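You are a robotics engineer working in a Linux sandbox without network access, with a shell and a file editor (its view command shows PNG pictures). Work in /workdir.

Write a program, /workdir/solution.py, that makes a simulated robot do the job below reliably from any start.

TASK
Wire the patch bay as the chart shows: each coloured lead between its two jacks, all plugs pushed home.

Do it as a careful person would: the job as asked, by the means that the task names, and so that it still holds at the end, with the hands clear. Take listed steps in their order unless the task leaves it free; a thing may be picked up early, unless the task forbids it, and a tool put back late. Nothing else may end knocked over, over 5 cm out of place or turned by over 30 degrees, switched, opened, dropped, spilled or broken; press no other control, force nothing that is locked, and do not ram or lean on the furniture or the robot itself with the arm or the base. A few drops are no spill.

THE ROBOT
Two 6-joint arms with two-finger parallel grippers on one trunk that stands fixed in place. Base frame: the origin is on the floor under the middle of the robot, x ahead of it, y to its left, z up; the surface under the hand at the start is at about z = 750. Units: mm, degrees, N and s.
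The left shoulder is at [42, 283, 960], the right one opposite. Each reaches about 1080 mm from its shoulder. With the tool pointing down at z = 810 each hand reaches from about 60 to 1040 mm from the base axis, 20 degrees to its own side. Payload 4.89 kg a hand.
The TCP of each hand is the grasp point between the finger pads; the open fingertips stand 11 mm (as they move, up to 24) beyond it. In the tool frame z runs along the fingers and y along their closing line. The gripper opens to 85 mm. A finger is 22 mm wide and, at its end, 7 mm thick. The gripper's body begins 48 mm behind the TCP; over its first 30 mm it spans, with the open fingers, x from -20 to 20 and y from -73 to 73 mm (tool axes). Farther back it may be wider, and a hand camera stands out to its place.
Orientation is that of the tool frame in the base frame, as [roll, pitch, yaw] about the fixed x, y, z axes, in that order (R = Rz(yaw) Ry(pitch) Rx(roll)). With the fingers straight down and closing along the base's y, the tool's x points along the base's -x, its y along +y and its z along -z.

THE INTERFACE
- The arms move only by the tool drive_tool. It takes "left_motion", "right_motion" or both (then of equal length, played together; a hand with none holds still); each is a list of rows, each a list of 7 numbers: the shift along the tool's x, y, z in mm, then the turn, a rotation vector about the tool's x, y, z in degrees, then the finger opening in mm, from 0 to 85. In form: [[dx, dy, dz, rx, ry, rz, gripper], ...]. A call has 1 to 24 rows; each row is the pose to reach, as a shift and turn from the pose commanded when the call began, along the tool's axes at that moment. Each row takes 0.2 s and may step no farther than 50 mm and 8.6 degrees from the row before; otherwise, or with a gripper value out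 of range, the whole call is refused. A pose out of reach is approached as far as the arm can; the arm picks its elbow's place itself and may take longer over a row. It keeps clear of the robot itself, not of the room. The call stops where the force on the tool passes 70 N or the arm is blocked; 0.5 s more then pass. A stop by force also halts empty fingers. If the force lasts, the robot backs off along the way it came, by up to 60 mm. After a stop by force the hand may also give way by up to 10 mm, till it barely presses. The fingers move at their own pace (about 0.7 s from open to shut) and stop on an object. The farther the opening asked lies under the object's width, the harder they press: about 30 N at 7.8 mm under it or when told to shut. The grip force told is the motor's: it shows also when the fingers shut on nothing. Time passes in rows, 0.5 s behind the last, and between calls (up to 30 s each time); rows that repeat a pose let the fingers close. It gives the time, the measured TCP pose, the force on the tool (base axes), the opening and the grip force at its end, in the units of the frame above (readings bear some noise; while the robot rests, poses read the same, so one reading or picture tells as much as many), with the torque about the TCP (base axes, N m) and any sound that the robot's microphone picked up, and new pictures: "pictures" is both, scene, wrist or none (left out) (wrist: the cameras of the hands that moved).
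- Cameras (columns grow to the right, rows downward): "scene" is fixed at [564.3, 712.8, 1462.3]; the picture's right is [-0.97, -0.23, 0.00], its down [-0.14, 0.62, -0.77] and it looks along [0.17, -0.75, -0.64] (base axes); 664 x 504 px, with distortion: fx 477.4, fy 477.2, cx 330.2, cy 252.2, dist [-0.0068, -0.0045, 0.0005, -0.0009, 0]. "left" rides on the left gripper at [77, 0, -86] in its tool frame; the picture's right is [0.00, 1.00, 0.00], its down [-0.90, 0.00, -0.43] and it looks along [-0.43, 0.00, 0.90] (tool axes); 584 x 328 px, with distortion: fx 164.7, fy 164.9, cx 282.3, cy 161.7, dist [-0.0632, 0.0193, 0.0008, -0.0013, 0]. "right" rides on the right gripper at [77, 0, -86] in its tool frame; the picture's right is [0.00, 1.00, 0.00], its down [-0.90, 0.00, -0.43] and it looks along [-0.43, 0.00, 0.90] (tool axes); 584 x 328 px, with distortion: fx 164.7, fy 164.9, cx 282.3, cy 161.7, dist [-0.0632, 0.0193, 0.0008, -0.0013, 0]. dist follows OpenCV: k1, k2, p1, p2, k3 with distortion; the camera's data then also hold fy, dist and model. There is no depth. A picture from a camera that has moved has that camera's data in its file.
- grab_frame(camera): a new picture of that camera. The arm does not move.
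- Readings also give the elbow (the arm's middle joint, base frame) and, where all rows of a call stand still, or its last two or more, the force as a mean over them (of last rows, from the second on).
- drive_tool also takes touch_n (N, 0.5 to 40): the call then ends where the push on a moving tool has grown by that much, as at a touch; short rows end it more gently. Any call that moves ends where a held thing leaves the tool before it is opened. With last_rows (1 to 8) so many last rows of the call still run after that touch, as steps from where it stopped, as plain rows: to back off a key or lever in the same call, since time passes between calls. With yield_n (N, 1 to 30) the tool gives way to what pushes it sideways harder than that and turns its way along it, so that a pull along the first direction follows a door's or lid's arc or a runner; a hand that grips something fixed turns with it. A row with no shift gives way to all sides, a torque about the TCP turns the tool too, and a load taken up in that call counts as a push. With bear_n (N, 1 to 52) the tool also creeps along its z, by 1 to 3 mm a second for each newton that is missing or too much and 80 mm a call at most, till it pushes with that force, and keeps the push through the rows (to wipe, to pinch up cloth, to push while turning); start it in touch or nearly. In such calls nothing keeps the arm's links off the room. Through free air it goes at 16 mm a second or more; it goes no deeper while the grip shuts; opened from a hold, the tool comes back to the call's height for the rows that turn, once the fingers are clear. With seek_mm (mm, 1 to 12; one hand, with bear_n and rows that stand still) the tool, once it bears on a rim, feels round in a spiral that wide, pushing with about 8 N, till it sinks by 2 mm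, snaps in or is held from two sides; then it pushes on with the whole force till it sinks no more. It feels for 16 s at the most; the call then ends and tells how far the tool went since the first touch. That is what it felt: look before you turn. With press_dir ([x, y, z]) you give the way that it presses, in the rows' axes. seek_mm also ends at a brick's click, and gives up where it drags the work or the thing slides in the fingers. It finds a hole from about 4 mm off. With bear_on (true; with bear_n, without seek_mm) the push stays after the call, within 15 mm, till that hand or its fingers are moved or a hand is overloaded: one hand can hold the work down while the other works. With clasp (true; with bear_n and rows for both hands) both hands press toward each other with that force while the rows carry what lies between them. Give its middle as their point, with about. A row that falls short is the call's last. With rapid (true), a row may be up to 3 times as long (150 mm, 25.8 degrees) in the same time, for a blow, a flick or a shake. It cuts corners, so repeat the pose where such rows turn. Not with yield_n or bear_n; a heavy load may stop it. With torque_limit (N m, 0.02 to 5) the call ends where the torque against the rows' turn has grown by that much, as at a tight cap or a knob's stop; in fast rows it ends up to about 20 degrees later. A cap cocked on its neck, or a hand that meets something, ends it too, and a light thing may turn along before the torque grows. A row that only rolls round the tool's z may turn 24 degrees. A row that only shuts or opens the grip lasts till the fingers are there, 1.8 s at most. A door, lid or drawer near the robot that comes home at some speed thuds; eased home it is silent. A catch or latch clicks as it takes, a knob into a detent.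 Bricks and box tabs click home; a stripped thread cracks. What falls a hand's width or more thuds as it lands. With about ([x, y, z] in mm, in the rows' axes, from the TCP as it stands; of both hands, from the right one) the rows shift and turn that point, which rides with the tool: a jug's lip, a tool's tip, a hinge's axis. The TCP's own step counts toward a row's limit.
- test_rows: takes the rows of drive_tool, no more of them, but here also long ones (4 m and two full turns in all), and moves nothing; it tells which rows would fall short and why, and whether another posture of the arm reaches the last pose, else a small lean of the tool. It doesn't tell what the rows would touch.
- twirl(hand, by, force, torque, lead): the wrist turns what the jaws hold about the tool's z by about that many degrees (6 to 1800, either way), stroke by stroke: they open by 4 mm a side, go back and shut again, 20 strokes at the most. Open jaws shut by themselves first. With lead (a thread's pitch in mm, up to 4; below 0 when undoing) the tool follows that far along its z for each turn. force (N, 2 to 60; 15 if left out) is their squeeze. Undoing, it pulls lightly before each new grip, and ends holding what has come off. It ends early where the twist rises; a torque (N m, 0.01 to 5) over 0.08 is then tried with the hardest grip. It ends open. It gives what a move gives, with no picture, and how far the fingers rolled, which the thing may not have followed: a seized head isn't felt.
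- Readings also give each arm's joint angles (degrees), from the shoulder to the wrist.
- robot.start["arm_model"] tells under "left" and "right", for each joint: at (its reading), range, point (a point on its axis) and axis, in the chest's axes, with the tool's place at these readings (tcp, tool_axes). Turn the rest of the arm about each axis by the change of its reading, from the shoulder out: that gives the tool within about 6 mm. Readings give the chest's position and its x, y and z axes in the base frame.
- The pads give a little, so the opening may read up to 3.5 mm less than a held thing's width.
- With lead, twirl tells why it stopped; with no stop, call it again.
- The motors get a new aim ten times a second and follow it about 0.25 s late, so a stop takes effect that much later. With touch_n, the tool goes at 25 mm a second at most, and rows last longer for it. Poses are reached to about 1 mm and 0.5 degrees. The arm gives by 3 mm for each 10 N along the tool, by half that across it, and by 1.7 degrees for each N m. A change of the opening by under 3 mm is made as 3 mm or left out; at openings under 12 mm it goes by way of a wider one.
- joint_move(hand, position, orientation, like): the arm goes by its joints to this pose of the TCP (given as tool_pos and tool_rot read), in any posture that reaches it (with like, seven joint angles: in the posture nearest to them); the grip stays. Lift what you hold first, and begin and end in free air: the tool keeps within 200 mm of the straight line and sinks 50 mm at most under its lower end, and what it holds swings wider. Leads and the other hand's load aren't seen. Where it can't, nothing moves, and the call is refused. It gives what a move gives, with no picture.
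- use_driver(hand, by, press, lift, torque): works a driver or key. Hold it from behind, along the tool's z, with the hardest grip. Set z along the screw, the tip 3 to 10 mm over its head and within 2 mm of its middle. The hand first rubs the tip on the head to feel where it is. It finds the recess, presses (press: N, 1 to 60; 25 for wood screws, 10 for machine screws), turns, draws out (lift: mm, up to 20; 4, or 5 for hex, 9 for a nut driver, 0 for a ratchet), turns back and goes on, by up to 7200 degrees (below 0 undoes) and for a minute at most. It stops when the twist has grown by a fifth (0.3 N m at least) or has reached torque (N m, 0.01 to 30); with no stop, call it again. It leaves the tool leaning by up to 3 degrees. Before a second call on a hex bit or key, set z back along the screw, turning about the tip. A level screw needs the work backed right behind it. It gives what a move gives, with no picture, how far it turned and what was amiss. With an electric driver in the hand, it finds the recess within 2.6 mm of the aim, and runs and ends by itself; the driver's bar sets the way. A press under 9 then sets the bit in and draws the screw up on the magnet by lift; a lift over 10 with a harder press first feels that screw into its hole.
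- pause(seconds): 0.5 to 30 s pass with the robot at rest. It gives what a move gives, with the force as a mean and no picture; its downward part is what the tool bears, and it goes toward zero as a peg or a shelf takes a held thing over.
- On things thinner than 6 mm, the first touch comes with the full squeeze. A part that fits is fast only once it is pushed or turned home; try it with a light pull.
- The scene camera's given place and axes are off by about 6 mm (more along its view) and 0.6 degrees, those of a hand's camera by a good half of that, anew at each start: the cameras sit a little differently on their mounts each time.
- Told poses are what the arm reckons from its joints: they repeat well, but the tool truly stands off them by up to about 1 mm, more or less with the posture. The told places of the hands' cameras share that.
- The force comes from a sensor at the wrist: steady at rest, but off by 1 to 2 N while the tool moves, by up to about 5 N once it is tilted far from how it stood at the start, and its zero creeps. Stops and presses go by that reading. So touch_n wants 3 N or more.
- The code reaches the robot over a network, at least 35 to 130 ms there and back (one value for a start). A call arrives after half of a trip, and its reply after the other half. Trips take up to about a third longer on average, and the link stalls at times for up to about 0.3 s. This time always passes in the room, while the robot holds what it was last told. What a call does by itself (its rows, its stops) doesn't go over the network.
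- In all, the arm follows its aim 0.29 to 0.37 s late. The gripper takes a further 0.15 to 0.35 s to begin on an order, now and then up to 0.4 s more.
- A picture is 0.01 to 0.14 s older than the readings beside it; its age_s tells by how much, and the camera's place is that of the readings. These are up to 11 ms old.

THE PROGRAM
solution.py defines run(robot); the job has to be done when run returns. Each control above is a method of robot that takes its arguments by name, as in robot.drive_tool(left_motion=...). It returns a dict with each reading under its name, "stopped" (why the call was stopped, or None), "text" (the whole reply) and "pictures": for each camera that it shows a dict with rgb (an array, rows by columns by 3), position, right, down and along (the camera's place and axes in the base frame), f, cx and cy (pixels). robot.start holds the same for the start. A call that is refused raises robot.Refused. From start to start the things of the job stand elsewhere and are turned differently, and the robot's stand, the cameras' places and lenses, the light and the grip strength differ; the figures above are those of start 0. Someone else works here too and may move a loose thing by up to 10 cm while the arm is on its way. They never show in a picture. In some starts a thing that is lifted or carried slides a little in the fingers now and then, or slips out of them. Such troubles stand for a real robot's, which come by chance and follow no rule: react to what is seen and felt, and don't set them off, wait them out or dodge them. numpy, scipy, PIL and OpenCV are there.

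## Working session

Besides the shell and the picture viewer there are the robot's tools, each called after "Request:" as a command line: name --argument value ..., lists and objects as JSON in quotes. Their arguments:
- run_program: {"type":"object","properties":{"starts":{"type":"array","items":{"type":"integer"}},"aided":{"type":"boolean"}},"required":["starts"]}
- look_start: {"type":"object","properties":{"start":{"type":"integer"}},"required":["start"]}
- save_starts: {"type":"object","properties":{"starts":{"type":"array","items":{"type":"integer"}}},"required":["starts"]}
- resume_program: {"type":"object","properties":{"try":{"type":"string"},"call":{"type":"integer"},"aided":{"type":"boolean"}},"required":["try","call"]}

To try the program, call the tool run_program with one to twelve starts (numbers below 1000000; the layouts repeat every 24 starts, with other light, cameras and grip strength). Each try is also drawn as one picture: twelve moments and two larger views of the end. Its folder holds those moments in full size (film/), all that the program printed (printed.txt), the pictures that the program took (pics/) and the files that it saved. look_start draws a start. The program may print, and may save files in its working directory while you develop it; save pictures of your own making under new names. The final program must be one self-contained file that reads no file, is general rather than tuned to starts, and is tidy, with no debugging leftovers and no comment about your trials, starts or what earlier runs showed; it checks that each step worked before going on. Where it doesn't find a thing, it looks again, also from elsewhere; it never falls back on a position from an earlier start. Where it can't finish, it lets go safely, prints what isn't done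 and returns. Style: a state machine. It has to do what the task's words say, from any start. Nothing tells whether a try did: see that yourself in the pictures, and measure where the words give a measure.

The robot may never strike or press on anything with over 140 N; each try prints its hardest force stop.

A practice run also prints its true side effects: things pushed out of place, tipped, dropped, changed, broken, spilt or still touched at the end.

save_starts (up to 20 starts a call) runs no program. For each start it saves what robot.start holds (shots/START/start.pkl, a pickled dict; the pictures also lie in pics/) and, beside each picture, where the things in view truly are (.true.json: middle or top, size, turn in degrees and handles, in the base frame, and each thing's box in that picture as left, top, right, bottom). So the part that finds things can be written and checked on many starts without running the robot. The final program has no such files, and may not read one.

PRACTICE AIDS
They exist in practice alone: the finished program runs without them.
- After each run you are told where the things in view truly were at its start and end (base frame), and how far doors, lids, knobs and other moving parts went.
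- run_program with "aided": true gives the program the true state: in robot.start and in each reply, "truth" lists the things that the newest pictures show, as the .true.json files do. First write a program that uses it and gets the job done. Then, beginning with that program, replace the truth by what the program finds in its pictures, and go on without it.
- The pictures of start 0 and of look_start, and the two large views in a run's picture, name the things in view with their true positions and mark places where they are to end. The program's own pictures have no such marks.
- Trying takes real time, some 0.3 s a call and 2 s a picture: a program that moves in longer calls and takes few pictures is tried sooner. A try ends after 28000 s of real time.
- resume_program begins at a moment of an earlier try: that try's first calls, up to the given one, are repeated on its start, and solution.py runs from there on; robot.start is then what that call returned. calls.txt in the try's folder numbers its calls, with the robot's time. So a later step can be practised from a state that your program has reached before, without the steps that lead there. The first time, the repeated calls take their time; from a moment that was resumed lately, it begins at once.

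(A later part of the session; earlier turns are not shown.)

```bash
cd /workdir && cat parts/j_work.py parts/i_seat.py
```

```text
# ---------------------------------------------------------- moving and looking

class Work:
    """The moves and the looks that the job's steps are made of."""

    def __init__(self, robot):
        self.robot = robot
        pictures = robot.start["pictures"]
        self.arms = [Arm(robot, name) for name in ("left", "right")]
        self.scene = Camera("scene", pictures["scene"])
        views = [View(self.scene, pictures["scene"])] + [View(arm.camera, pictures[arm.name], arm.width) for arm in self.arms]
        self.space = Space(self.arms, Table(views))

    def travel(self, arm, p, R, load=None):
        """A hand that has been among the cords feels its way until it is out of their reach."""
        route = Route(self.space, arm, p, R, load)
        places, axes = route.poses(0.55 if load or route.daring or arm.tether is not None else 1.0)
        if route.daring:
            arm.tether = arm.p
            arm.feel_along(places, axes)
            places, axes, arm.tether = places[:0], axes[:0], None
        elif arm.tether is not None:
            near = np.sum(np.maximum.accumulate(np.linalg.norm(places - arm.tether, axis=1)) < CORD_LENGTH + 70.0)
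            arm.feel_along(places[:near], axes[:near])
            places, axes, arm.tether = places[near:], axes[near:], None
        arm.move(places, axes)

    def go(self, arm, p, R, load=None):
        """Takes one arm through free air, with the other out of its way."""
        for other in self.arms:
            if other is not arm:
                self.park(other)
        self.travel(arm, p, R, load)

    def park(self, arm):
        if not arm.parked:
            self.travel(arm, *self.space.rest_pose(arm))
            arm.grip(OPEN)
            arm.stand_by()
            arm.parked = True

    def overview(self):
        """A view from the scene camera with both arms drawn back."""
        for arm in sorted(self.arms, key=lambda arm: arm.p[2]):
            self.park(arm)
        return self.look()

    def look(self, arm=None):
        """A new view from a hand's camera, or from the scene camera."""
        camera = arm.camera if arm else self.scene
        reply = self.robot.grab_frame(camera=camera.name)
        view = self.space.mark(View(camera, reply["pictures"][camera.name], arm.width if arm else None), arm)
        dump(view, reply, arm, self.space)  #D
        return view

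    def look_at(self, points, outlook, taken=(), arms=None):
        """A view of the points unlike those taken, by the same arm as they, or else by the arm that is best placed."""
        arms = arms or [arm for arm in self.arms if not taken or arm.camera is taken[0].camera]
        plans = [(*self.space.viewpoint(arm, points, outlook, taken), arm) for arm in arms]
        cost, p, R, arm = min(plans, key=lambda plan: plan[0] + 1.5 * plan[3].parked)
        note("   look_at", arm.name, [round(plan[0], 1) for plan in plans], p.round())  #D
        if cost >= BLOCKED:
            raise Setback("there is no place to look from")
        self.go(arm, p, R)
        arm.grip(OPEN)
        return self.look(arm)

    def sweep(self):
        """Views of the whole table: from the scene camera, then from the hands, one stretch after the other."""
        table = self.space.table
        yield self.overview()
        yield self.look()
        for side in np.linspace(table.left - 170, table.right + 170, 5):
            for depth in (table.front + 130, table.front + 400):
                patch = plane_grid(table.point(depth, side), table.axes, (110, 140), 70.0).reshape(-1, 3)
                with contextlib.suppress(Setback):
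                    yield self.look_at(patch, Outlook((300.0, 380.0, 460.0), (40.0, 55.0, 70.0)))

    def find_fixtures(self, view):
        """Takes the chart and the bay from a wide view; tells whether the bay is new or has been moved."""
        space, table = self.space, self.space.table
        middle, square = (table.left + table.right) / 2, bearing(table.axes[:, 0]) - 90.0
        chart, strength = search_chart(view, table.point(table.front + 400, middle), 360, square + np.arange(-44.0, 45.0, 2.0))
        note("   fixtures: chart", chart.foot.round(), round(chart.yaw, 1), round(strength, 3))  #D
        if strength > 0.5:
            space.chart = chart
        bay, strength = search_bay([view], table.point(table.front + 280, middle), 320, square + np.arange(-44.0, 45.0), space.seated)
        before = search_bay([view], space.bay.centre, 4.0, [space.bay.yaw], space.seated)[1] if space.bay else 0.0
        note("   fixtures: bay", bay.centre.round(), round(bay.yaw, 1), round(strength, 3), round(before, 3))  #D
        moved = strength > max(0.025, 1.08 * before) and (space.bay is None or np.abs(bay.jacks() - space.bay.jacks()).max() > 6.0)
        if moved:
            space.bay = bay
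        space.mark(view, next((arm for arm in self.arms if arm.camera is view.camera), None))
        return moved

    def view_bay(self, count, arms=None):
        views = []
        for _ in range(count):
            views.append(self.look_at(self.space.bay.jacks(), Outlook((170.0, 210.0, 260.0, 320.0), (52.0, 66.0, 80.0)), views, arms))
        return views

    def locate_bay(self, views, shifts=(0.0,)):
        """Finds the bay near its place in a hand's views, and which of the shifts of the camera along its view fits best."""
        space, camera, matches = self.space, views[0].camera, []
        for mount in camera.mount + np.outer(shifts, np.eye(6)[2]):
            camera.mount = mount
            matches.append((*search_bay(views, space.bay.centre, 56.0, space.bay.yaw + np.arange(-4.0, 4.1, 0.5), space.seated, 1.0, 4.0), mount))
        bay, strength, camera.mount = max(matches, key=lambda match: match[1])
        note("   locate", (bay.centre - space.bay.centre).round(1), round(bay.yaw - space.bay.yaw, 1), camera.mount[2].round(1), round(strength, 3))  #D
        if strength < 0.03:
            raise Setback("the bay is not where it seemed to be")
        space.bay = bay

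    def calibrate(self, arm):
        """Learns from views of the jacks how this arm's camera sits."""
        space, views = self.space, self.view_bay(5, [arm])
        arm.camera.mount = np.zeros(6)
        self.locate_bay(views, (0.0, -6.0, 6.0, -12.0, 12.0))
        for least in (16, 30, 45):
            sightings = [sighting for view in views for sighting in sight_jacks(view, space.bay, 7.0, space.seated)]
            if len(sightings) < least:
                raise Setback("too few jacks show")
            space.bay = fit_bay(sightings, space.bay, arm.camera)
            note("   calibrate", arm.name, len(sightings), space.bay.centre.round(1), round(space.bay.yaw, 2), arm.camera.mount.round(2))  #D

    def align_scene(self, view):
        """Corrects the scene camera's place by where its view shows the bay."""
        bay = self.space.bay
        seen, strength = search_bay([view], bay.centre, 24.0, [bay.yaw], self.space.seated, 1.0)
        if strength > 0.02:
            self.scene.mount[:3] += view.told_axes.T @ (bay.centre - seen.centre)
        note("   align", (bay.centre - seen.centre).round(1), round(strength, 3))  #D

    def track_bay(self, views):
        """Follows the bay, which is not fixed, by the jacks that the views show."""
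        space = self.space
        sightings = [s for view in views for s in sight_jacks(view, space.bay, 6.0, space.seated)]
        if len(sightings) > 1:
            bay = fit_bay(sightings, space.bay)
            note("   bay", len(sightings), (bay.centre - space.bay.centre).round(1), round(bay.yaw - space.bay.yaw, 2))  #D
            space.bay = bay

    def sense_standing(self, views, sure):
        """Follows the leads on the bay. A loose plug that no longer shows at its place is doubted, unless it is sure."""
        space, close = self.space, len(views) > 2
        for colour, plug in space.loose.items():
            if plug.score and colour not in sure:
                seen = refine_plug(views, colour, plug) if close else plug
                if close and seen.score > 0.5 and angle_between(seen.axis, plug.axis) < 25.0:
                    plug = seen
                missing = absence(views, colour, plug, 3.0 if close else 8.0)
                if close or missing > 0.15: note("   standing", colour, round(seen.score, 2), (seen.centre - space.loose[colour].centre).round(1), "absence", round(missing, 2), against(plug, views[-1], colour))  #D
                space.loose[colour] = Plug(plug.centre, plug.axis, plug.score * (missing < 0.2))
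        for colour in set(space.seated.values()) if close else ():
            space.sags[colour] = space.sags.get(colour, Sag()).refit(views, colour, arch(*space.ends(colour)))

    def sense_fallen(self, colour):
        """Looks for the plugs of a lead that has fallen on the bay; gives the views taken."""
        space, views = self.space, self.view_bay(4)
        spots = plane_grid(space.bay.centre, space.bay.axes, BAY_HALF + 30.0, 4.5).reshape(-1, 1, 3) + UP * np.arange(-20.0, 60.0, 4.5)[:, None]
        plugs = find_plugs(views, colour, spots[space.bay.box().distance(spots) > 4.0], False)
        plugs = [plug for plug in plugs if plug.score > 0.55 and space.bay.sunk(plug.at(TIP)) < 6.0]
        space.lying.pop(colour, None)
        if plugs:
            space.lying[colour] = Lead(NO_BEADS, plugs[:2])
        show(views, space)  #D
        return views

    def judge_seated(self):
        """How clearly each seated plug shows at its full depth, from 0 to 1."""
        space, scores = self.space, {}
        shifts = np.mgrid[-3:3.1:1.5, -3:3.1:1.5, -1.5:3.1:1.5].reshape(3, -1).T
        for _, jacks in itertools.groupby(sorted(space.seated, key=lambda jack: jack[1]), key=lambda jack: jack[1] // 3):
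            plugs, views = {jack: seated_plug(space.bay, jack) for jack in jacks}, []
            for _ in range(4):
                views.append(self.look_at(np.array([plug.centre for plug in plugs.values()]),
                                          Outlook((140.0, 170.0, 210.0, 260.0), (36.0, 46.0, 56.0), 55.0, 27.0), views))
            for jack, plug in plugs.items():
                fits = [plug_scores([view], space.seated[jack], plug.centre + shifts, np.tile(plug.axis, (len(shifts), 1))) for view in views]
                scores[jack] = np.sort(fits, axis=0)[1:].mean(0).max()
        note("   judged", {jack: round(score, 2) for jack, score in scores.items()})  #D
        return scores

    def sense_leads(self, views, colours, centre=None):
        """Updates the leads that lie on the table: all over it, or closely and with their plugs round a centre."""
        space, table = self.space, self.space.table
        close = centre is not None
        step = 1.5 if close else 3.0
        floor = (plane_grid(flat(centre) + UP * LYING_Z, table.axes, (240, 240), step) if close else
                 plane_grid(table.point(table.front + 290, (table.left + table.right) / 2, BARREL_R), table.axes,
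                            (350, (table.left - table.right) / 2), step))
        outside = (table.margin(floor) < -15) | (floor @ table.axes[:, 0] > table.front + 630) | (space.bay.box().distance(floor) < 1)
        floor[outside] = np.nan
        for colour in sorted(colours, key=lambda c: c == "white"):
            cord = trace_lead(views, colour, table, floor, step)
            if colour == "white":
                for plug in (plug for other, lead in space.lying.items() if other != colour for plug in lead.plugs):
                    cord = cord[plug.distance(cord[:, :3]) > 6.0]
            plugs = lying_plugs(views, colour, cord) if close else []
            known = space.lying.pop(colour, None)
            if known:
                shown = np.sum([view.sample(known.beads[:, :3], view.layer(colour, True))[:, 1] > 0.9 for view in views], axis=0)
                within = np.abs((known.beads[:, :3] - centre) @ table.axes).max(1) < 236 if close else True
                unseen = known.beads[~(within & (shown > 0))]
                if len(unseen) and len(cord):
                    gaps = cKDTree(cord[:, :2]).query(unseen[:, :2])[0]
                    if gaps.min() < 60:
                        unseen = unseen[gaps > 12]
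                    elif len(cord) > 0.6 * len(unseen) and (plugs or not close):
                        unseen = NO_BEADS
                    else:
                        cord, plugs = NO_BEADS, []
                cord = np.concatenate([cord, unseen])
            if len(cord) > 5:
                space.lying[colour] = Lead(cord, plugs)
        show(views, space)  #D


# ------------------------------------------------------- pushing a plug home

class Seating:
    """Feels a held plug into a jack and pushes it until it has snapped in and goes no deeper."""
    ON_RIM, FOUND, PAST_MOUTH, TOO_DEEP = 0.9, 4.0, 13.0, SHAFT + 4.0
    FEEL_N, ENTER_N, SNAP_N, BOTTOM_N = 6.0, 13.0, 38.0, 22.0
    PECKS = [(0.0, 0), (3.4, 0), (3.4, 180), (3.4, 60), (3.4, 240), (3.4, 120), (3.4, 300), (6.8, 0), (6.8, 180), (5.9, 30),
             (5.9, 210), (5.9, 150), (5.9, 330), (5.9, 90), (5.9, 270), (10.2, 0), (10.2, 180), (9.0, 19), (9.0, 199), (9.0, 161), (9.0, 341)]

    def __init__(self, arm, hold, mouth, lean):
        self.arm, self.hold, self.mouth, self.lean = arm, hold, mouth, lean
        self.zero = arm.force

    @property
    def depth(self):
        return self.mouth[2] - self.hold.plug(self.arm).at(TIP)[2]

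    @property
    def force(self):
        return self.arm.force - self.zero

    @property
    def home(self):
        return self.arm.heard("snap")

    def step(self, shift, turn=np.zeros(3)):
        """A small move; it turns the plug about the jack's mouth."""
        shift = shift + (spin(turn) - np.eye(3)) @ (self.arm.p - self.mouth + 3.0 * UP)
        stopped = self.arm.drive([self.arm.row(shift, turn)] * 2)
        note("      seat", ((self.hold.plug(self.arm).at(TIP) - self.mouth) @ frame(UP, heading(self.lean))).round(1), "F", (self.force @ frame(UP, heading(self.lean))).round(1), turn.round(1) if turn.any() else "")  #D
        if stopped and not self.home:
            raise Setback(stopped)

    def press(self, push, steps=14):
        """Goes down, giving way sideways, until the plug stalls under the given push."""
        for _ in range(steps):
            if self.depth > self.TOO_DEEP:
                return
            before, push = self.depth, self.BOTTOM_N if self.home else push
            self.step(0.15 * flat(self.force) - UP * np.clip(0.3 * (push - self.force[2]), -2.0, 3.0))
            if self.force[2] > 0.75 * push and self.depth - before < 0.35 and np.linalg.norm(flat(self.force)) < 2.5:
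                return

    def relax(self):
        self.step(self.force * [0.15, 0.15, 0.25])

    def peck(self, offset, reach):
        """Comes down on a spot near the mouth, from so far above the panel, until the tip touches."""
        p, R = self.hold.upright(self.mouth + offset + reach * UP, self.lean)
        self.arm.line(p, R, step=10.0)
        self.arm.settle(p, R)
        self.step(np.zeros(3))
        self.zero = self.arm.force
        self.arm.follow(*straight(p, R, p - (2 * reach + 6.0) * UP, R, 2.0), touch_n=4.5)
        self.press(self.FEEL_N, 4)
        note("     peck", round(np.linalg.norm(offset), 1), round(wrap(bearing(offset) - self.lean, 0.0)), round(self.depth, 1))  #D

    def find_mouth(self):
        """A first touch beside the jack tells how far the plug truly stands out of the fingers.

        Spots where the tip sinks a little lie on the mouth's rim; their middle is tried next."""
        self.peck(9.5 * heading(self.lean + 90.0), SKIM)
        self.hold.centre -= self.depth * self.hold.axis
        offsets, rim = [distance * heading(self.lean + way) for distance, way in self.PECKS], []
        while offsets:
            offset = offsets.pop(0)
            self.step(UP * (3.0 + self.depth + 0.3 * self.force[2]))
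            self.peck(offset, 4.0)
            if self.depth > self.FOUND:
                return
            if self.depth > self.ON_RIM:
                rim.append(offset)
                if 1 < len(rim) < 6:
                    offsets.insert(0, np.mean(rim, axis=0))
        raise Setback("the plug does not find its jack")

    def straighten(self):
        """Tilts a plug that wedges in the mouth, one way after the other, for as long as that lets it in deeper."""
        ways = collections.deque(heading(self.lean + np.array([90.0, -90.0, 0.0, 180.0])))
        best, best_tilt, tilt, misses = self.depth, np.zeros(3), np.zeros(3), 0
        while best < self.PAST_MOUTH and not self.home:
            if misses == len(ways) or np.linalg.norm(best_tilt) > 14.0:
                raise Setback("the plug wedges in its jack")
            trial = best_tilt + ways[0] * np.clip(11.0 / max(best - 6.0, 1.0), 1.5, 3.5)
            self.step(UP * (self.depth - 4.5 + 0.3 * self.force[2]))
            self.step(np.zeros(3), trial - tilt)
            tilt = trial
            self.press(self.ENTER_N)
            if self.depth > best + 0.3:
                best, best_tilt, misses = self.depth, tilt, 0
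            else:
                ways.rotate(-1)
                misses += 1

    def run(self):
        self.arm.forget("snap")
        try:
            self.find_mouth()
            self.press(self.ENTER_N)
            self.straighten()
            self.press(self.SNAP_N, 20)
        finally:
            self.relax()
        if not self.home:
            raise Setback("the plug did not snap home")
```

```bash
cd /workdir && cat parts/h_plan.py
```

```text
# --------------------------------------------------------------------- grasps

PAD_CORNER = np.array([-11.0, 0.0, 23.7])
SLANTS = {35.0: 0.0, 45.0: 1.0, 28.0: 1.0}
CARRYING_SLANTS = ((32, False), (42, False), (55, False), (70, False), (90, False), (58, True), (72, True))
LEANS = np.arange(0.0, 360.0, 15.0)
FULL_DEPTH = 12.0
SKIM = 8.0
HOVER = 90.0


def grasp_pose(centre, axis, inward, slant, depth):
    """The pose that pinches a rod with the tool's z at `slant` to it and a pad's corner `depth` past its axis."""
    s = np.radians(slant)
    R = frame(axis * np.cos(s) + inward * np.sin(s), axis)
    return centre + inward * depth + axis * (11.0 - 22.0 * np.sin(s)) - R @ PAD_CORNER, R


def backed_off(p, R, share=1.0):
    """Where the hand stands before it goes in for a grasp, and after it has let go."""
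    return p + share * (20.0 * UP - 45.0 * R[..., 2])


def approach_cost(space, arm, p, R, opening, clutter, berth=6.0):
    return np.max([space.cost(arm, backed_off(p, R, share), R, opening, clutter, berth) for share in (0.0, 0.3, 0.65, 1.0)], axis=0)


class Hold:
    """How a plug sits in the hand."""

    def __init__(self, slant, depth):
        p, R = grasp_pose(np.zeros(3), -UP, heading(0.0), slant, depth)
        self.centre, self.axis = -R.T @ p, -R.T @ UP

    @property
    def tip(self):
        return self.centre + TIP * self.axis

    def plug(self, arm):
        return Plug(arm.p + arm.R @ self.centre, arm.R @ self.axis)

    def upright(self, tips, leans):
        """Poses that hold the plug upright with its tip at the given places, the hand leaning the given ways."""
        R = frame(-UP, heading(leans)) @ frame(self.axis, [1.0, 0.0, 0.0]).T
        return tips - R @ self.tip, R


@dataclasses.dataclass
class Grasp:
    """One way to pinch a plug or, where there is no plug, a cord. `rest` points to the rest of the lead."""
    arm: Arm
    plug: Plug
    centre: np.ndarray
    axis: np.ndarray
    inward: np.ndarray
    rest: np.ndarray
    slant: float
    depth: float
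    opening: float = OPEN
    mirrored: bool = False
    length: float = LEG + TIP + 15.0
    cost: float = 0.0

    @property
    def side(self):
        """Where the rest of the lead lies, in degrees round the pinched part from the side that the hand is on."""
        return np.degrees(np.arctan2(self.rest @ np.cross(self.axis, self.inward), -self.rest @ self.inward))

    def pose(self, centre=None, axis=None):
        """The hand's pose; with a centre and an axis given, for the same grasp on a part that lies there."""
        where = (self.centre, self.axis, self.inward) if centre is None else (centre, axis, -UP)
        p, R = grasp_pose(*where, self.slant, self.depth)
        return p, R * [-1.0, -1.0, 1.0] if self.mirrored else R

    def onto(self, plug):
        """The same grasp on the plug as it was seen anew."""
        axis = plug.axis * np.sign(self.axis @ self.plug.axis)
        depth = min(self.depth, plug.centre[2] - TABLE_Z - 1.0) if self.inward[2] < -0.9 else self.depth
        return dataclasses.replace(self, plug=plug, centre=plug.centre, axis=axis, inward=frame(axis, self.inward)[:, 0], depth=depth)

    def load(self, p, R):
        """Balls that cover the lead when it hangs from the hand at these poses."""
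        place, axes = self.pose()
        held = p + R @ axes.T @ (self.centre - place)
        if self.plug is None:
            return held[:, None] - UP * np.linspace(40.0, self.length - 20.0, 6)[:, None], np.full(6, 30.0)
        axis, aside = R @ axes.T @ self.plug.axis, R @ axes.T @ frame(self.axis, self.rest)[:, 0]
        way = unit(0.45 * aside - axis)
        loose, bend = held + 95.0 * flat(way) + UP * (160.0 * way[:, 2:] - 200.0), held - 80.0 * axis
        balls = [held + 36.0 * axis, bend, (bend + loose) / 2 + 30.0 * UP, loose + 50.0 * UP, loose + 10.0 * UP, loose - 28.0 * UP]
        return np.stack(balls, 1), np.array([8.0, 12.0, 20.0, 20.0, 20.0, 20.0])

    def laying(self, bends, ways, steps):
        """Poses that lay the hanging lead out with its bend at the given places and its tips pointing the given ways.

        The tips touch first, then the hand sinks away from them and keeps the cord drawn."""
        left, side = np.cross(UP, ways), np.copysign(1.0, self.side)
        if self.plug is None:
            centres, axes, run, rise, power = bends, -side * left, 1.3 * self.length, 0.92 * self.length, 1.2
        else:
            sense = np.sign(self.axis @ self.plug.axis)
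            centres, axes = bends + LEG * ways - sense * side * LEG_GAP / 2 * left, sense * ways
            run, rise, power = 185.0, 248.0, 2.6
        p, R = self.pose(flat(centres) + UP * (TABLE_Z + self.depth + 2.5), axes)
        share = np.linspace(1.0, 0.0, steps)[:, None]
        places = p[..., None, :] + ways[..., None, :] * run * share ** power + UP * rise * share
        return places, np.repeat(R[..., None, :, :], steps, axis=-3)


def feasible(space, grasps, clutter):
    """Those of one arm's grasps that can be reached, with their costs; the fingers open less where room is short."""
    p, R = map(np.array, zip(*(grasp.pose() for grasp in grasps)))
    wide, narrow = (approach_cost(space, grasps[0].arm, p, R, opening, clutter) for opening in (OPEN, NARROW))
    return [dataclasses.replace(grasp, opening=OPEN if a <= b else NARROW, cost=grasp.cost + min(a, b))
            for grasp, a, b in zip(grasps, wide, narrow + 2.0) if min(a, b) < BLOCKED]


def beside(own, centre, axis, ahead, behind):
    """A lead's beads without those that belong between the fingers."""
    return own[segment_distance(own[:, :3], centre + ahead * axis, centre - behind * axis) > 9.0]


def wiring_grasps(space, arm, plug, rest, clutter):
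    """Grasps from which the plug can be pushed into a jack."""
    down = frame(plug.axis, [1e-3, 0.0, -1.0])[:, 0]
    ways = [(down, 6.0, 0.5)] + [(spin(plug.axis * roll) @ down, FULL_DEPTH, 0.0) for roll in LEANS]
    return feasible(space, [Grasp(arm, plug, plug.centre, plug.axis, inward, rest, slant, depth, cost=extra + SLANTS[slant])
                            for slant in SLANTS for inward, depth, extra in ways], clutter)


def cord_holds(lead):
    """Places where a lying cord runs clearly: (point, direction, way to the rest, distance from the bend, curvature)."""
    cord = lead.cord[lead.cord[:, 3] < 4.5, :3]
    if len(cord) == 0:
        return
    stout = np.average(lead.beads[:, :3], axis=0, weights=np.maximum(lead.beads[:, 3] - CORD_R, 0.01) ** 3)
    out = np.linalg.norm(cord - stout, axis=1)
    bend = cord[out > out.max() - 4.0].mean(0)
    for k, point in enumerate(cord):
        near, off = flat(cord[np.linalg.norm(cord - point, axis=1) < 17.0] - point), np.linalg.norm(point - bend)
        _, spread, axes = np.linalg.svd(near - near.mean(0))
        if (off < 30.0 or k % 2) and len(near) > 2 and spread[1] < 0.4 * spread[0] and np.linalg.norm(near.mean(0)) < 6.0:
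            yield point, axes[0], cord.mean(0) - point, 1.15 * off, spread[1] / spread[0]


def carrying_grasps(space, arm, lead, others):
    """Grasps by which a lead on the table can be laid somewhere else."""
    rods = [Grasp(arm, plug, plug.centre, plug.axis, -UP, lead.rest(plug), 0.0, 9.0) for plug in lead.plugs]
    rods += [Grasp(arm, None, point, axis, -UP, rest, 0.0, 13.0, length=Grasp.length + off, cost=3.5 + off / 20 + 6.0 * curvature)
             for point, axis, rest, off, curvature in cord_holds(lead)]
    found = []
    for rod in rods:
        depth = min(rod.centre[2] - TABLE_Z - 1.0, rod.depth)
        cost = rod.cost + (0.0 if rod.plug else 1.5 * ramp(depth, 6.0, 2.0))
        grasps = [dataclasses.replace(rod, axis=sign * rod.axis, inward=frame(rod.axis, -UP)[:, 0], slant=slant, depth=depth,
                                      mirrored=mirrored, cost=cost + abs(slant - 65.0) / 40)
                  for sign in (1, -1) for slant, mirrored in CARRYING_SLANTS]
        own = beside(lead.beads, rod.centre, rod.axis, *((TIP, 60.0) if rod.plug else (28.0, 28.0)))
        stiff = (own[:, 3] > 3.0) | (rod.plug is not None)
        found += feasible(space, grasps, others.plus([own[stiff]], [own[~stiff]]))
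    return sorted(found, key=lambda grasp: grasp.cost)


# ------------------------------------------------------- plans at the patch bay

def seating_cost(space, arm, hold, jack, clutter, heights):
    """For each lean, the cost of coming down over the jack, pushing the plug home and letting go."""
    p, R = hold.upright(space.bay.jack(jack) - UP * SHAFT, LEANS)
    coming = [space.cost(arm, p + UP * height, R, 14.0, clutter) for height in heights]
    return approach_cost(space, arm, p, R, NARROW, clutter) + 0.5 * np.max(coming, axis=0)


class Transfer:
    """The cheapest ways to skim a lead's second plug to its jack, round the leads that already stand."""

    def __init__(self, space, arm, hold, anchor, jack, clutter):
        self.space, self.arm, self.hold, bay = space, arm, hold, space.bay
        cells = bay.jack(anchor) + np.array([bay.axes @ [PITCH / 2 * i, ROW_GAP / 4 * j, 0.0]
                                             for i in range(-15, 16) for j in range(-9, 10)])
        reach = max(115.0, np.linalg.norm(bay.jack(jack) - bay.jack(anchor)) + 25.0)
        self.cells = cells = cells[np.linalg.norm(cells - bay.jack(anchor), axis=1) < reach]
        first = seated_plug(bay, anchor)
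        self.clutter = clutter = clutter.plus([first.beads()[:6]], [beads(first.at(-np.arange(35.0, 100.0, 10.0)), 4.0)])
        crowded = ramp(clutter.distance(cells[:, None] + UP * np.arange(0.0, 40.0, 12.0)[:, None], 20.0).min(1), 13.0, 7.0)
        final = seating_cost(space, arm, hold, jack, clutter, [SHAFT]) + 20.0 * crowded[self.cell(bay.jack(jack))]
        self.to_go = np.full((len(cells), len(LEANS)), np.inf)
        if final.min() >= BLOCKED:
            return
        toward = angle_between(heading(LEANS), (bay.jack(anchor) - cells)[:, None] + 1e-6 * UP)
        cost = space.cost(arm, *hold.upright(cells[:, None] + UP * SKIM, LEANS), 14.0, clutter) + 5.0 * ramp(toward, 90.0, 20.0)
        cost += (25.0 * ramp(np.linalg.norm(cells - bay.jack(anchor), axis=1), 32.0, 16.0) + 10.0 * crowded)[:, None]
        index = np.arange(cost.size).reshape(cost.shape)
        a, b = np.array(sorted(cKDTree(cells).query_pairs(27.0))).T
        for one, other in space.spans():
            cost += 8.0 * ramp(segment_distance(cells, one, other), 24.0, 10.0)[:, None]
            across = (cells - one) @ np.cross(UP, other - one)
            under = (across[a] * across[b] <= 0) & (segment_distance((cells[a] + cells[b]) / 2, one, other) < 14.0)
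            a, b = a[~under], b[~under]
        steps = np.linalg.norm(cells[a] - cells[b], axis=1)[:, None] / 20.0 * np.ones(len(LEANS))
        starts = np.r_[index[a].ravel(), index.ravel()]
        ends = np.r_[index[b].ravel(), np.roll(index, 1, axis=1).ravel()]
        weights = np.r_[steps.ravel(), np.full(cost.size, 0.8)] * (0.2 + 0.15 * (cost.ravel()[starts] + cost.ravel()[ends]))
        free = np.maximum(cost.ravel()[starts], cost.ravel()[ends]) < BLOCKED
        goal, landing = self.cell(bay.jack(jack)), final < BLOCKED
        graph = sparse.coo_matrix((np.r_[weights[free], 0.01 + (final + 0.5 * cost[goal])[landing]],
                                   (np.r_[starts[free], index[goal, landing]], np.r_[ends[free], [cost.size] * landing.sum()])),
                                  shape=(cost.size + 1,) * 2)
        to_go, self.onward = csgraph.dijkstra(graph.tocsr(), False, cost.size, return_predecessors=True)
        self.to_go = to_go[:-1].reshape(cost.shape) + 0.5 * cost

    def cell(self, points):
        return np.argmin(np.linalg.norm(flat(self.cells - points[..., None, :]), axis=-1), axis=-1)

    def entries(self, grasp):
        """The cells and leans near a grasp, with what it costs to go on from each."""
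        gaps = np.linalg.norm(flat(self.cells - grasp.centre - lift_for(grasp.plug)), axis=1)
        turns = np.abs(wrap(LEANS - lean_of(grasp.pose()[1], grasp.plug.axis)))
        cells, leans = np.nonzero((gaps < gaps.min() + 20.0)[:, None] & (turns < 38.0))
        return cells, leans, self.to_go[cells, leans] + gaps[cells] / 60.0 + turns[leans] / 60.0

    def best(self, grasp):
        """The cheapest way from a grasp, on which the plug is first turned upright: (cost, tip's places, leans)."""
        (p, R), (cells, leans, cost) = grasp.pose(), self.entries(grasp)
        for k, pose in enumerate(zip(*self.hold.upright(self.cells[cells] + UP * SKIM, LEANS[leans]))):
            if cost[k] < BLOCKED:
                cost[k] += 0.2 * self.space.cost(self.arm, *straight(p + lift_for(grasp.plug), R, *pose, 9.0, 5.0), 14.0, self.clutter).clip(max=25.0).sum()
        best = np.argmin(cost)
        return (cost[best], *self.path(cells[best], leans[best])) if cost[best] < BLOCKED else (BLOCKED, None, None)

    def path(self, cell, lean):
        states = [cell * len(LEANS) + lean]
        while self.onward[states[-1]] != self.to_go.size:
            states.append(self.onward[states[-1]])
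        cells, leans = np.divmod(states, len(LEANS))
        return self.cells[cells] + UP * SKIM, LEANS[leans]


def lean_of(R, axis):
    """The way the hand leans once the plug it holds has been turned upright."""
    return bearing(swing(axis, -UP) @ -R[:, 2])


def nearest_lean(degrees):
    return np.rint(degrees / 15.0).astype(int) % len(LEANS)


def lift_for(plug):
    """The shift that takes a loose plug off the panel, or out of a jack, so that it can be turned upright."""
    way = -plug.axis if plug.axis[2] < -0.8 else UP
    return way * max(PANEL_Z + SKIM + TIP - plug.centre[2], 4.0) / way[2]


def out_of_the_way(space, colour):
    """Whether a lead's loose plug stands on the panel, or lies toward the front, clear of the back row."""
    anchor, plug = space.ends(colour)
    ahead = (plug.at(np.array([-BARREL_HALF, TIP])) - anchor.centre) @ space.bay.axes[:, 1]
    return stands(plug, space.bay) or ahead.max() < -20.0


def plan_second(space, colour, jack):
    """The best way to take a lead's loose plug and skim it to a jack: (cost, grasp, tip's places, leans)."""
    (first, plug), anchor, others = space.ends(colour), space.jacks_of(colour)[0], space.clutter(colour)
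    clutter = others.plus([first.beads()[:6]], [beside(space.cord(colour), plug.centre, plug.axis, TIP, 50.0)])
    transfers = functools.cache(lambda arm, slant: Transfer(space, arm, Hold(slant, FULL_DEPTH), anchor, jack, others))
    grasps = [grasp for arm in space.arms for grasp in wiring_grasps(space, arm, plug, first.centre - plug.centre, clutter)]
    bounds = [grasp.cost + 2.0 * grasp.arm.parked + transfers(grasp.arm, grasp.slant).entries(grasp)[2].min() for grasp in grasps]
    best = (BLOCKED, None, None, None)
    for k in np.argsort(bounds)[:16]:
        if bounds[k] < best[0]:
            grasp = grasps[k]
            cost, *path = transfers(grasp.arm, grasp.slant).best(grasp)
            best = min(best, (cost + grasp.cost + 2.0 * grasp.arm.parked, grasp, *path), key=lambda plan: plan[0])
    return best


class Options:
    """What it costs to seat a lead's first plug, by arm, slant, the hand's lean and where the second plug comes to stand.

    The hand leans to the front right, over the empty part of the bay, and the second plug stands to the front left."""
    LANDING = -125.0

    def __init__(self, space, colour, jack, tried):
        bay, clutter = space.bay, space.clutter(colour)
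        again = sum(1.5 * ramp(np.abs(wrap(LEANS - lean)), 15.0, 0.0) for lean in tried)
        self.seating = {(arm, slant): again + seating_cost(space, arm, Hold(slant, 6.0), jack, clutter, [SHAFT, 75.0, SHAFT + HOVER])
                        for arm in space.arms for slant in SLANTS}
        spots = bay.jack(jack) + HANG_GAP * heading(LEANS)
        column = spots[:, None] + UP * np.arange(20.0, 150.0, 15.0)[:, None]
        crowded = 10.0 * ramp(clutter.distance(column, 40.0).min(1), 28.0, 8.0)
        off_panel = 12.0 * ramp(bay.box().distance(spots - UP * BAY_HEIGHT / 2), -22.0, 0.0)
        self.landing = crowded + off_panel + (wrap(LEANS - bay.yaw - self.LANDING) / 15.0) ** 2

    def best(self, arm, slant, side):
        """(cost, lean) with the second plug hanging `side` degrees round from the way the hand leans."""
        costs = self.seating[arm, slant] + self.landing[nearest_lean(LEANS + side)]
        return costs.min(), LEANS[np.argmin(costs)]

    def least(self):
        return min(self.best(arm, slant, -90.0)[0] + SLANTS[slant] for arm, slant in self.seating)


# ------------------------------------------------------------ laying a lead down

def laid_out(bends, ways):
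    """Points along leads at rest, with their bends at the given places and their tips pointing the given ways."""
    along = np.r_[0.0, np.repeat(np.linspace(20.0, LEG + TIP, 8), 2)][:, None]
    across = np.r_[0.0, np.tile([-LEG_GAP / 2, LEG_GAP / 2], 8)][:, None]
    return bends[..., None, :] + along * ways[..., None, :] + across * np.cross(UP, ways)[..., None, :]


class Places:
    """Where a lead can be laid in the clear, the best place first; with options, so that it is easy to wire from there."""

    def __init__(self, space, colour, options=None):
        self.space, self.clutter, table = space, space.clutter(colour), space.table
        spots = np.array([table.point(depth, side, BARREL_R) for depth in np.arange(table.front + 45, table.front + 480, 25.0)
                          for side in np.arange(table.right + 150, table.left - 60, 40.0)])
        middles, ways = np.repeat(spots, len(LEANS), axis=0), np.tile(heading(LEANS), (len(spots), 1))
        bends = middles - ways * (LEG + TIP) / 2
        points = laid_out(bends, ways)
        gap = np.min([box.distance(points) for box in space.fixtures()] + [table.margin(points) - 20.0], axis=(0, 2))
        gap[gap > 14.0] = np.minimum(gap[gap > 14.0], self.clutter.distance(points[gap > 14.0], 90.0).min(1) - 15.0)
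        bends, ways, middles, cost = (values[gap > 14.0] for values in (bends, ways, middles, penalty(gap, 40.0, 14.0)))
        if options is None:
            along, across, _ = ((middles - space.bay.centre) @ space.bay.axes).T
            cost += 6.0 * ramp(np.abs(along), 330.0, 230.0) * (across < 0)
        else:
            cost += self._wiring_cost(options, bends, ways)
        order = np.argsort(cost)[:400]
        self.bends, self.ways, self.costs = bends[order], ways[order], cost[order]

    def _wiring_cost(self, options, bends, ways):
        centres = bends + LEG * ways + LEG_GAP / 2 * np.cross(UP, ways) + 10.0 * UP
        cost = np.full(len(bends), BLOCKED)
        for arm in self.space.arms:
            wiring = options.best(arm, 35.0, -90.0)[0]
            open_to = np.flatnonzero(cost > wiring)
            poses = {skew: grasp_pose(centres[open_to], ways[open_to] @ spin(UP * skew), -UP, 35.0, 6.0) for skew in (-20.0, 0.0, 20.0)}
            taking = [np.minimum(self.space.cost(arm, *pose, OPEN, self.clutter, 12.0), 12.0 if skew else BLOCKED) for skew, pose in poses.items()]
            cost[open_to] = np.minimum(cost[open_to], wiring + np.mean(taking, axis=0))
        return cost

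    def choose(self, grasp):
        """The best place for a lead that is held so: (cost, bend, way of its tips)."""
        if len(self.costs) == 0:
            return np.inf, None, None
        places, axes = grasp.laying(self.bends, self.ways, 4)
        laying = self.space.cost(grasp.arm, places, axes, OPEN, self.clutter).max(1)
        arriving = self.space.cost(grasp.arm, places[:, 0], axes[:, 0], OPEN, self.space.clutter(strict=True), 16.0)
        turning = np.abs(grasp.arm.kinematics.solve(places[:, 0], axes[:, 0])[0] - grasp.arm.kinematics.solve(*grasp.pose())[0]).max(1)
        costs = self.costs + np.maximum(laying, arriving) + turning / 150 + np.linalg.norm(self.bends - grasp.centre, axis=1) / 400
        best = np.argmin(costs)
        return costs[best], self.bends[best], self.ways[best]


def plan_move(space, colour, options=None):
    """The best way to lay a lead somewhere else: (cost, grasp, bend, way of its tips)."""
    places, best = Places(space, colour, options), (np.inf, None, None, None)
    for arm in space.arms:
        for grasp in carrying_grasps(space, arm, space.lying[colour], places.clutter)[:14]:
            if grasp.cost + places.costs.min(initial=np.inf) >= best[0]:
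                break
            cost, bend, way = places.choose(grasp)
            if grasp.cost + cost < best[0]:
                best = (grasp.cost + cost, grasp, bend, way)
    return best
```

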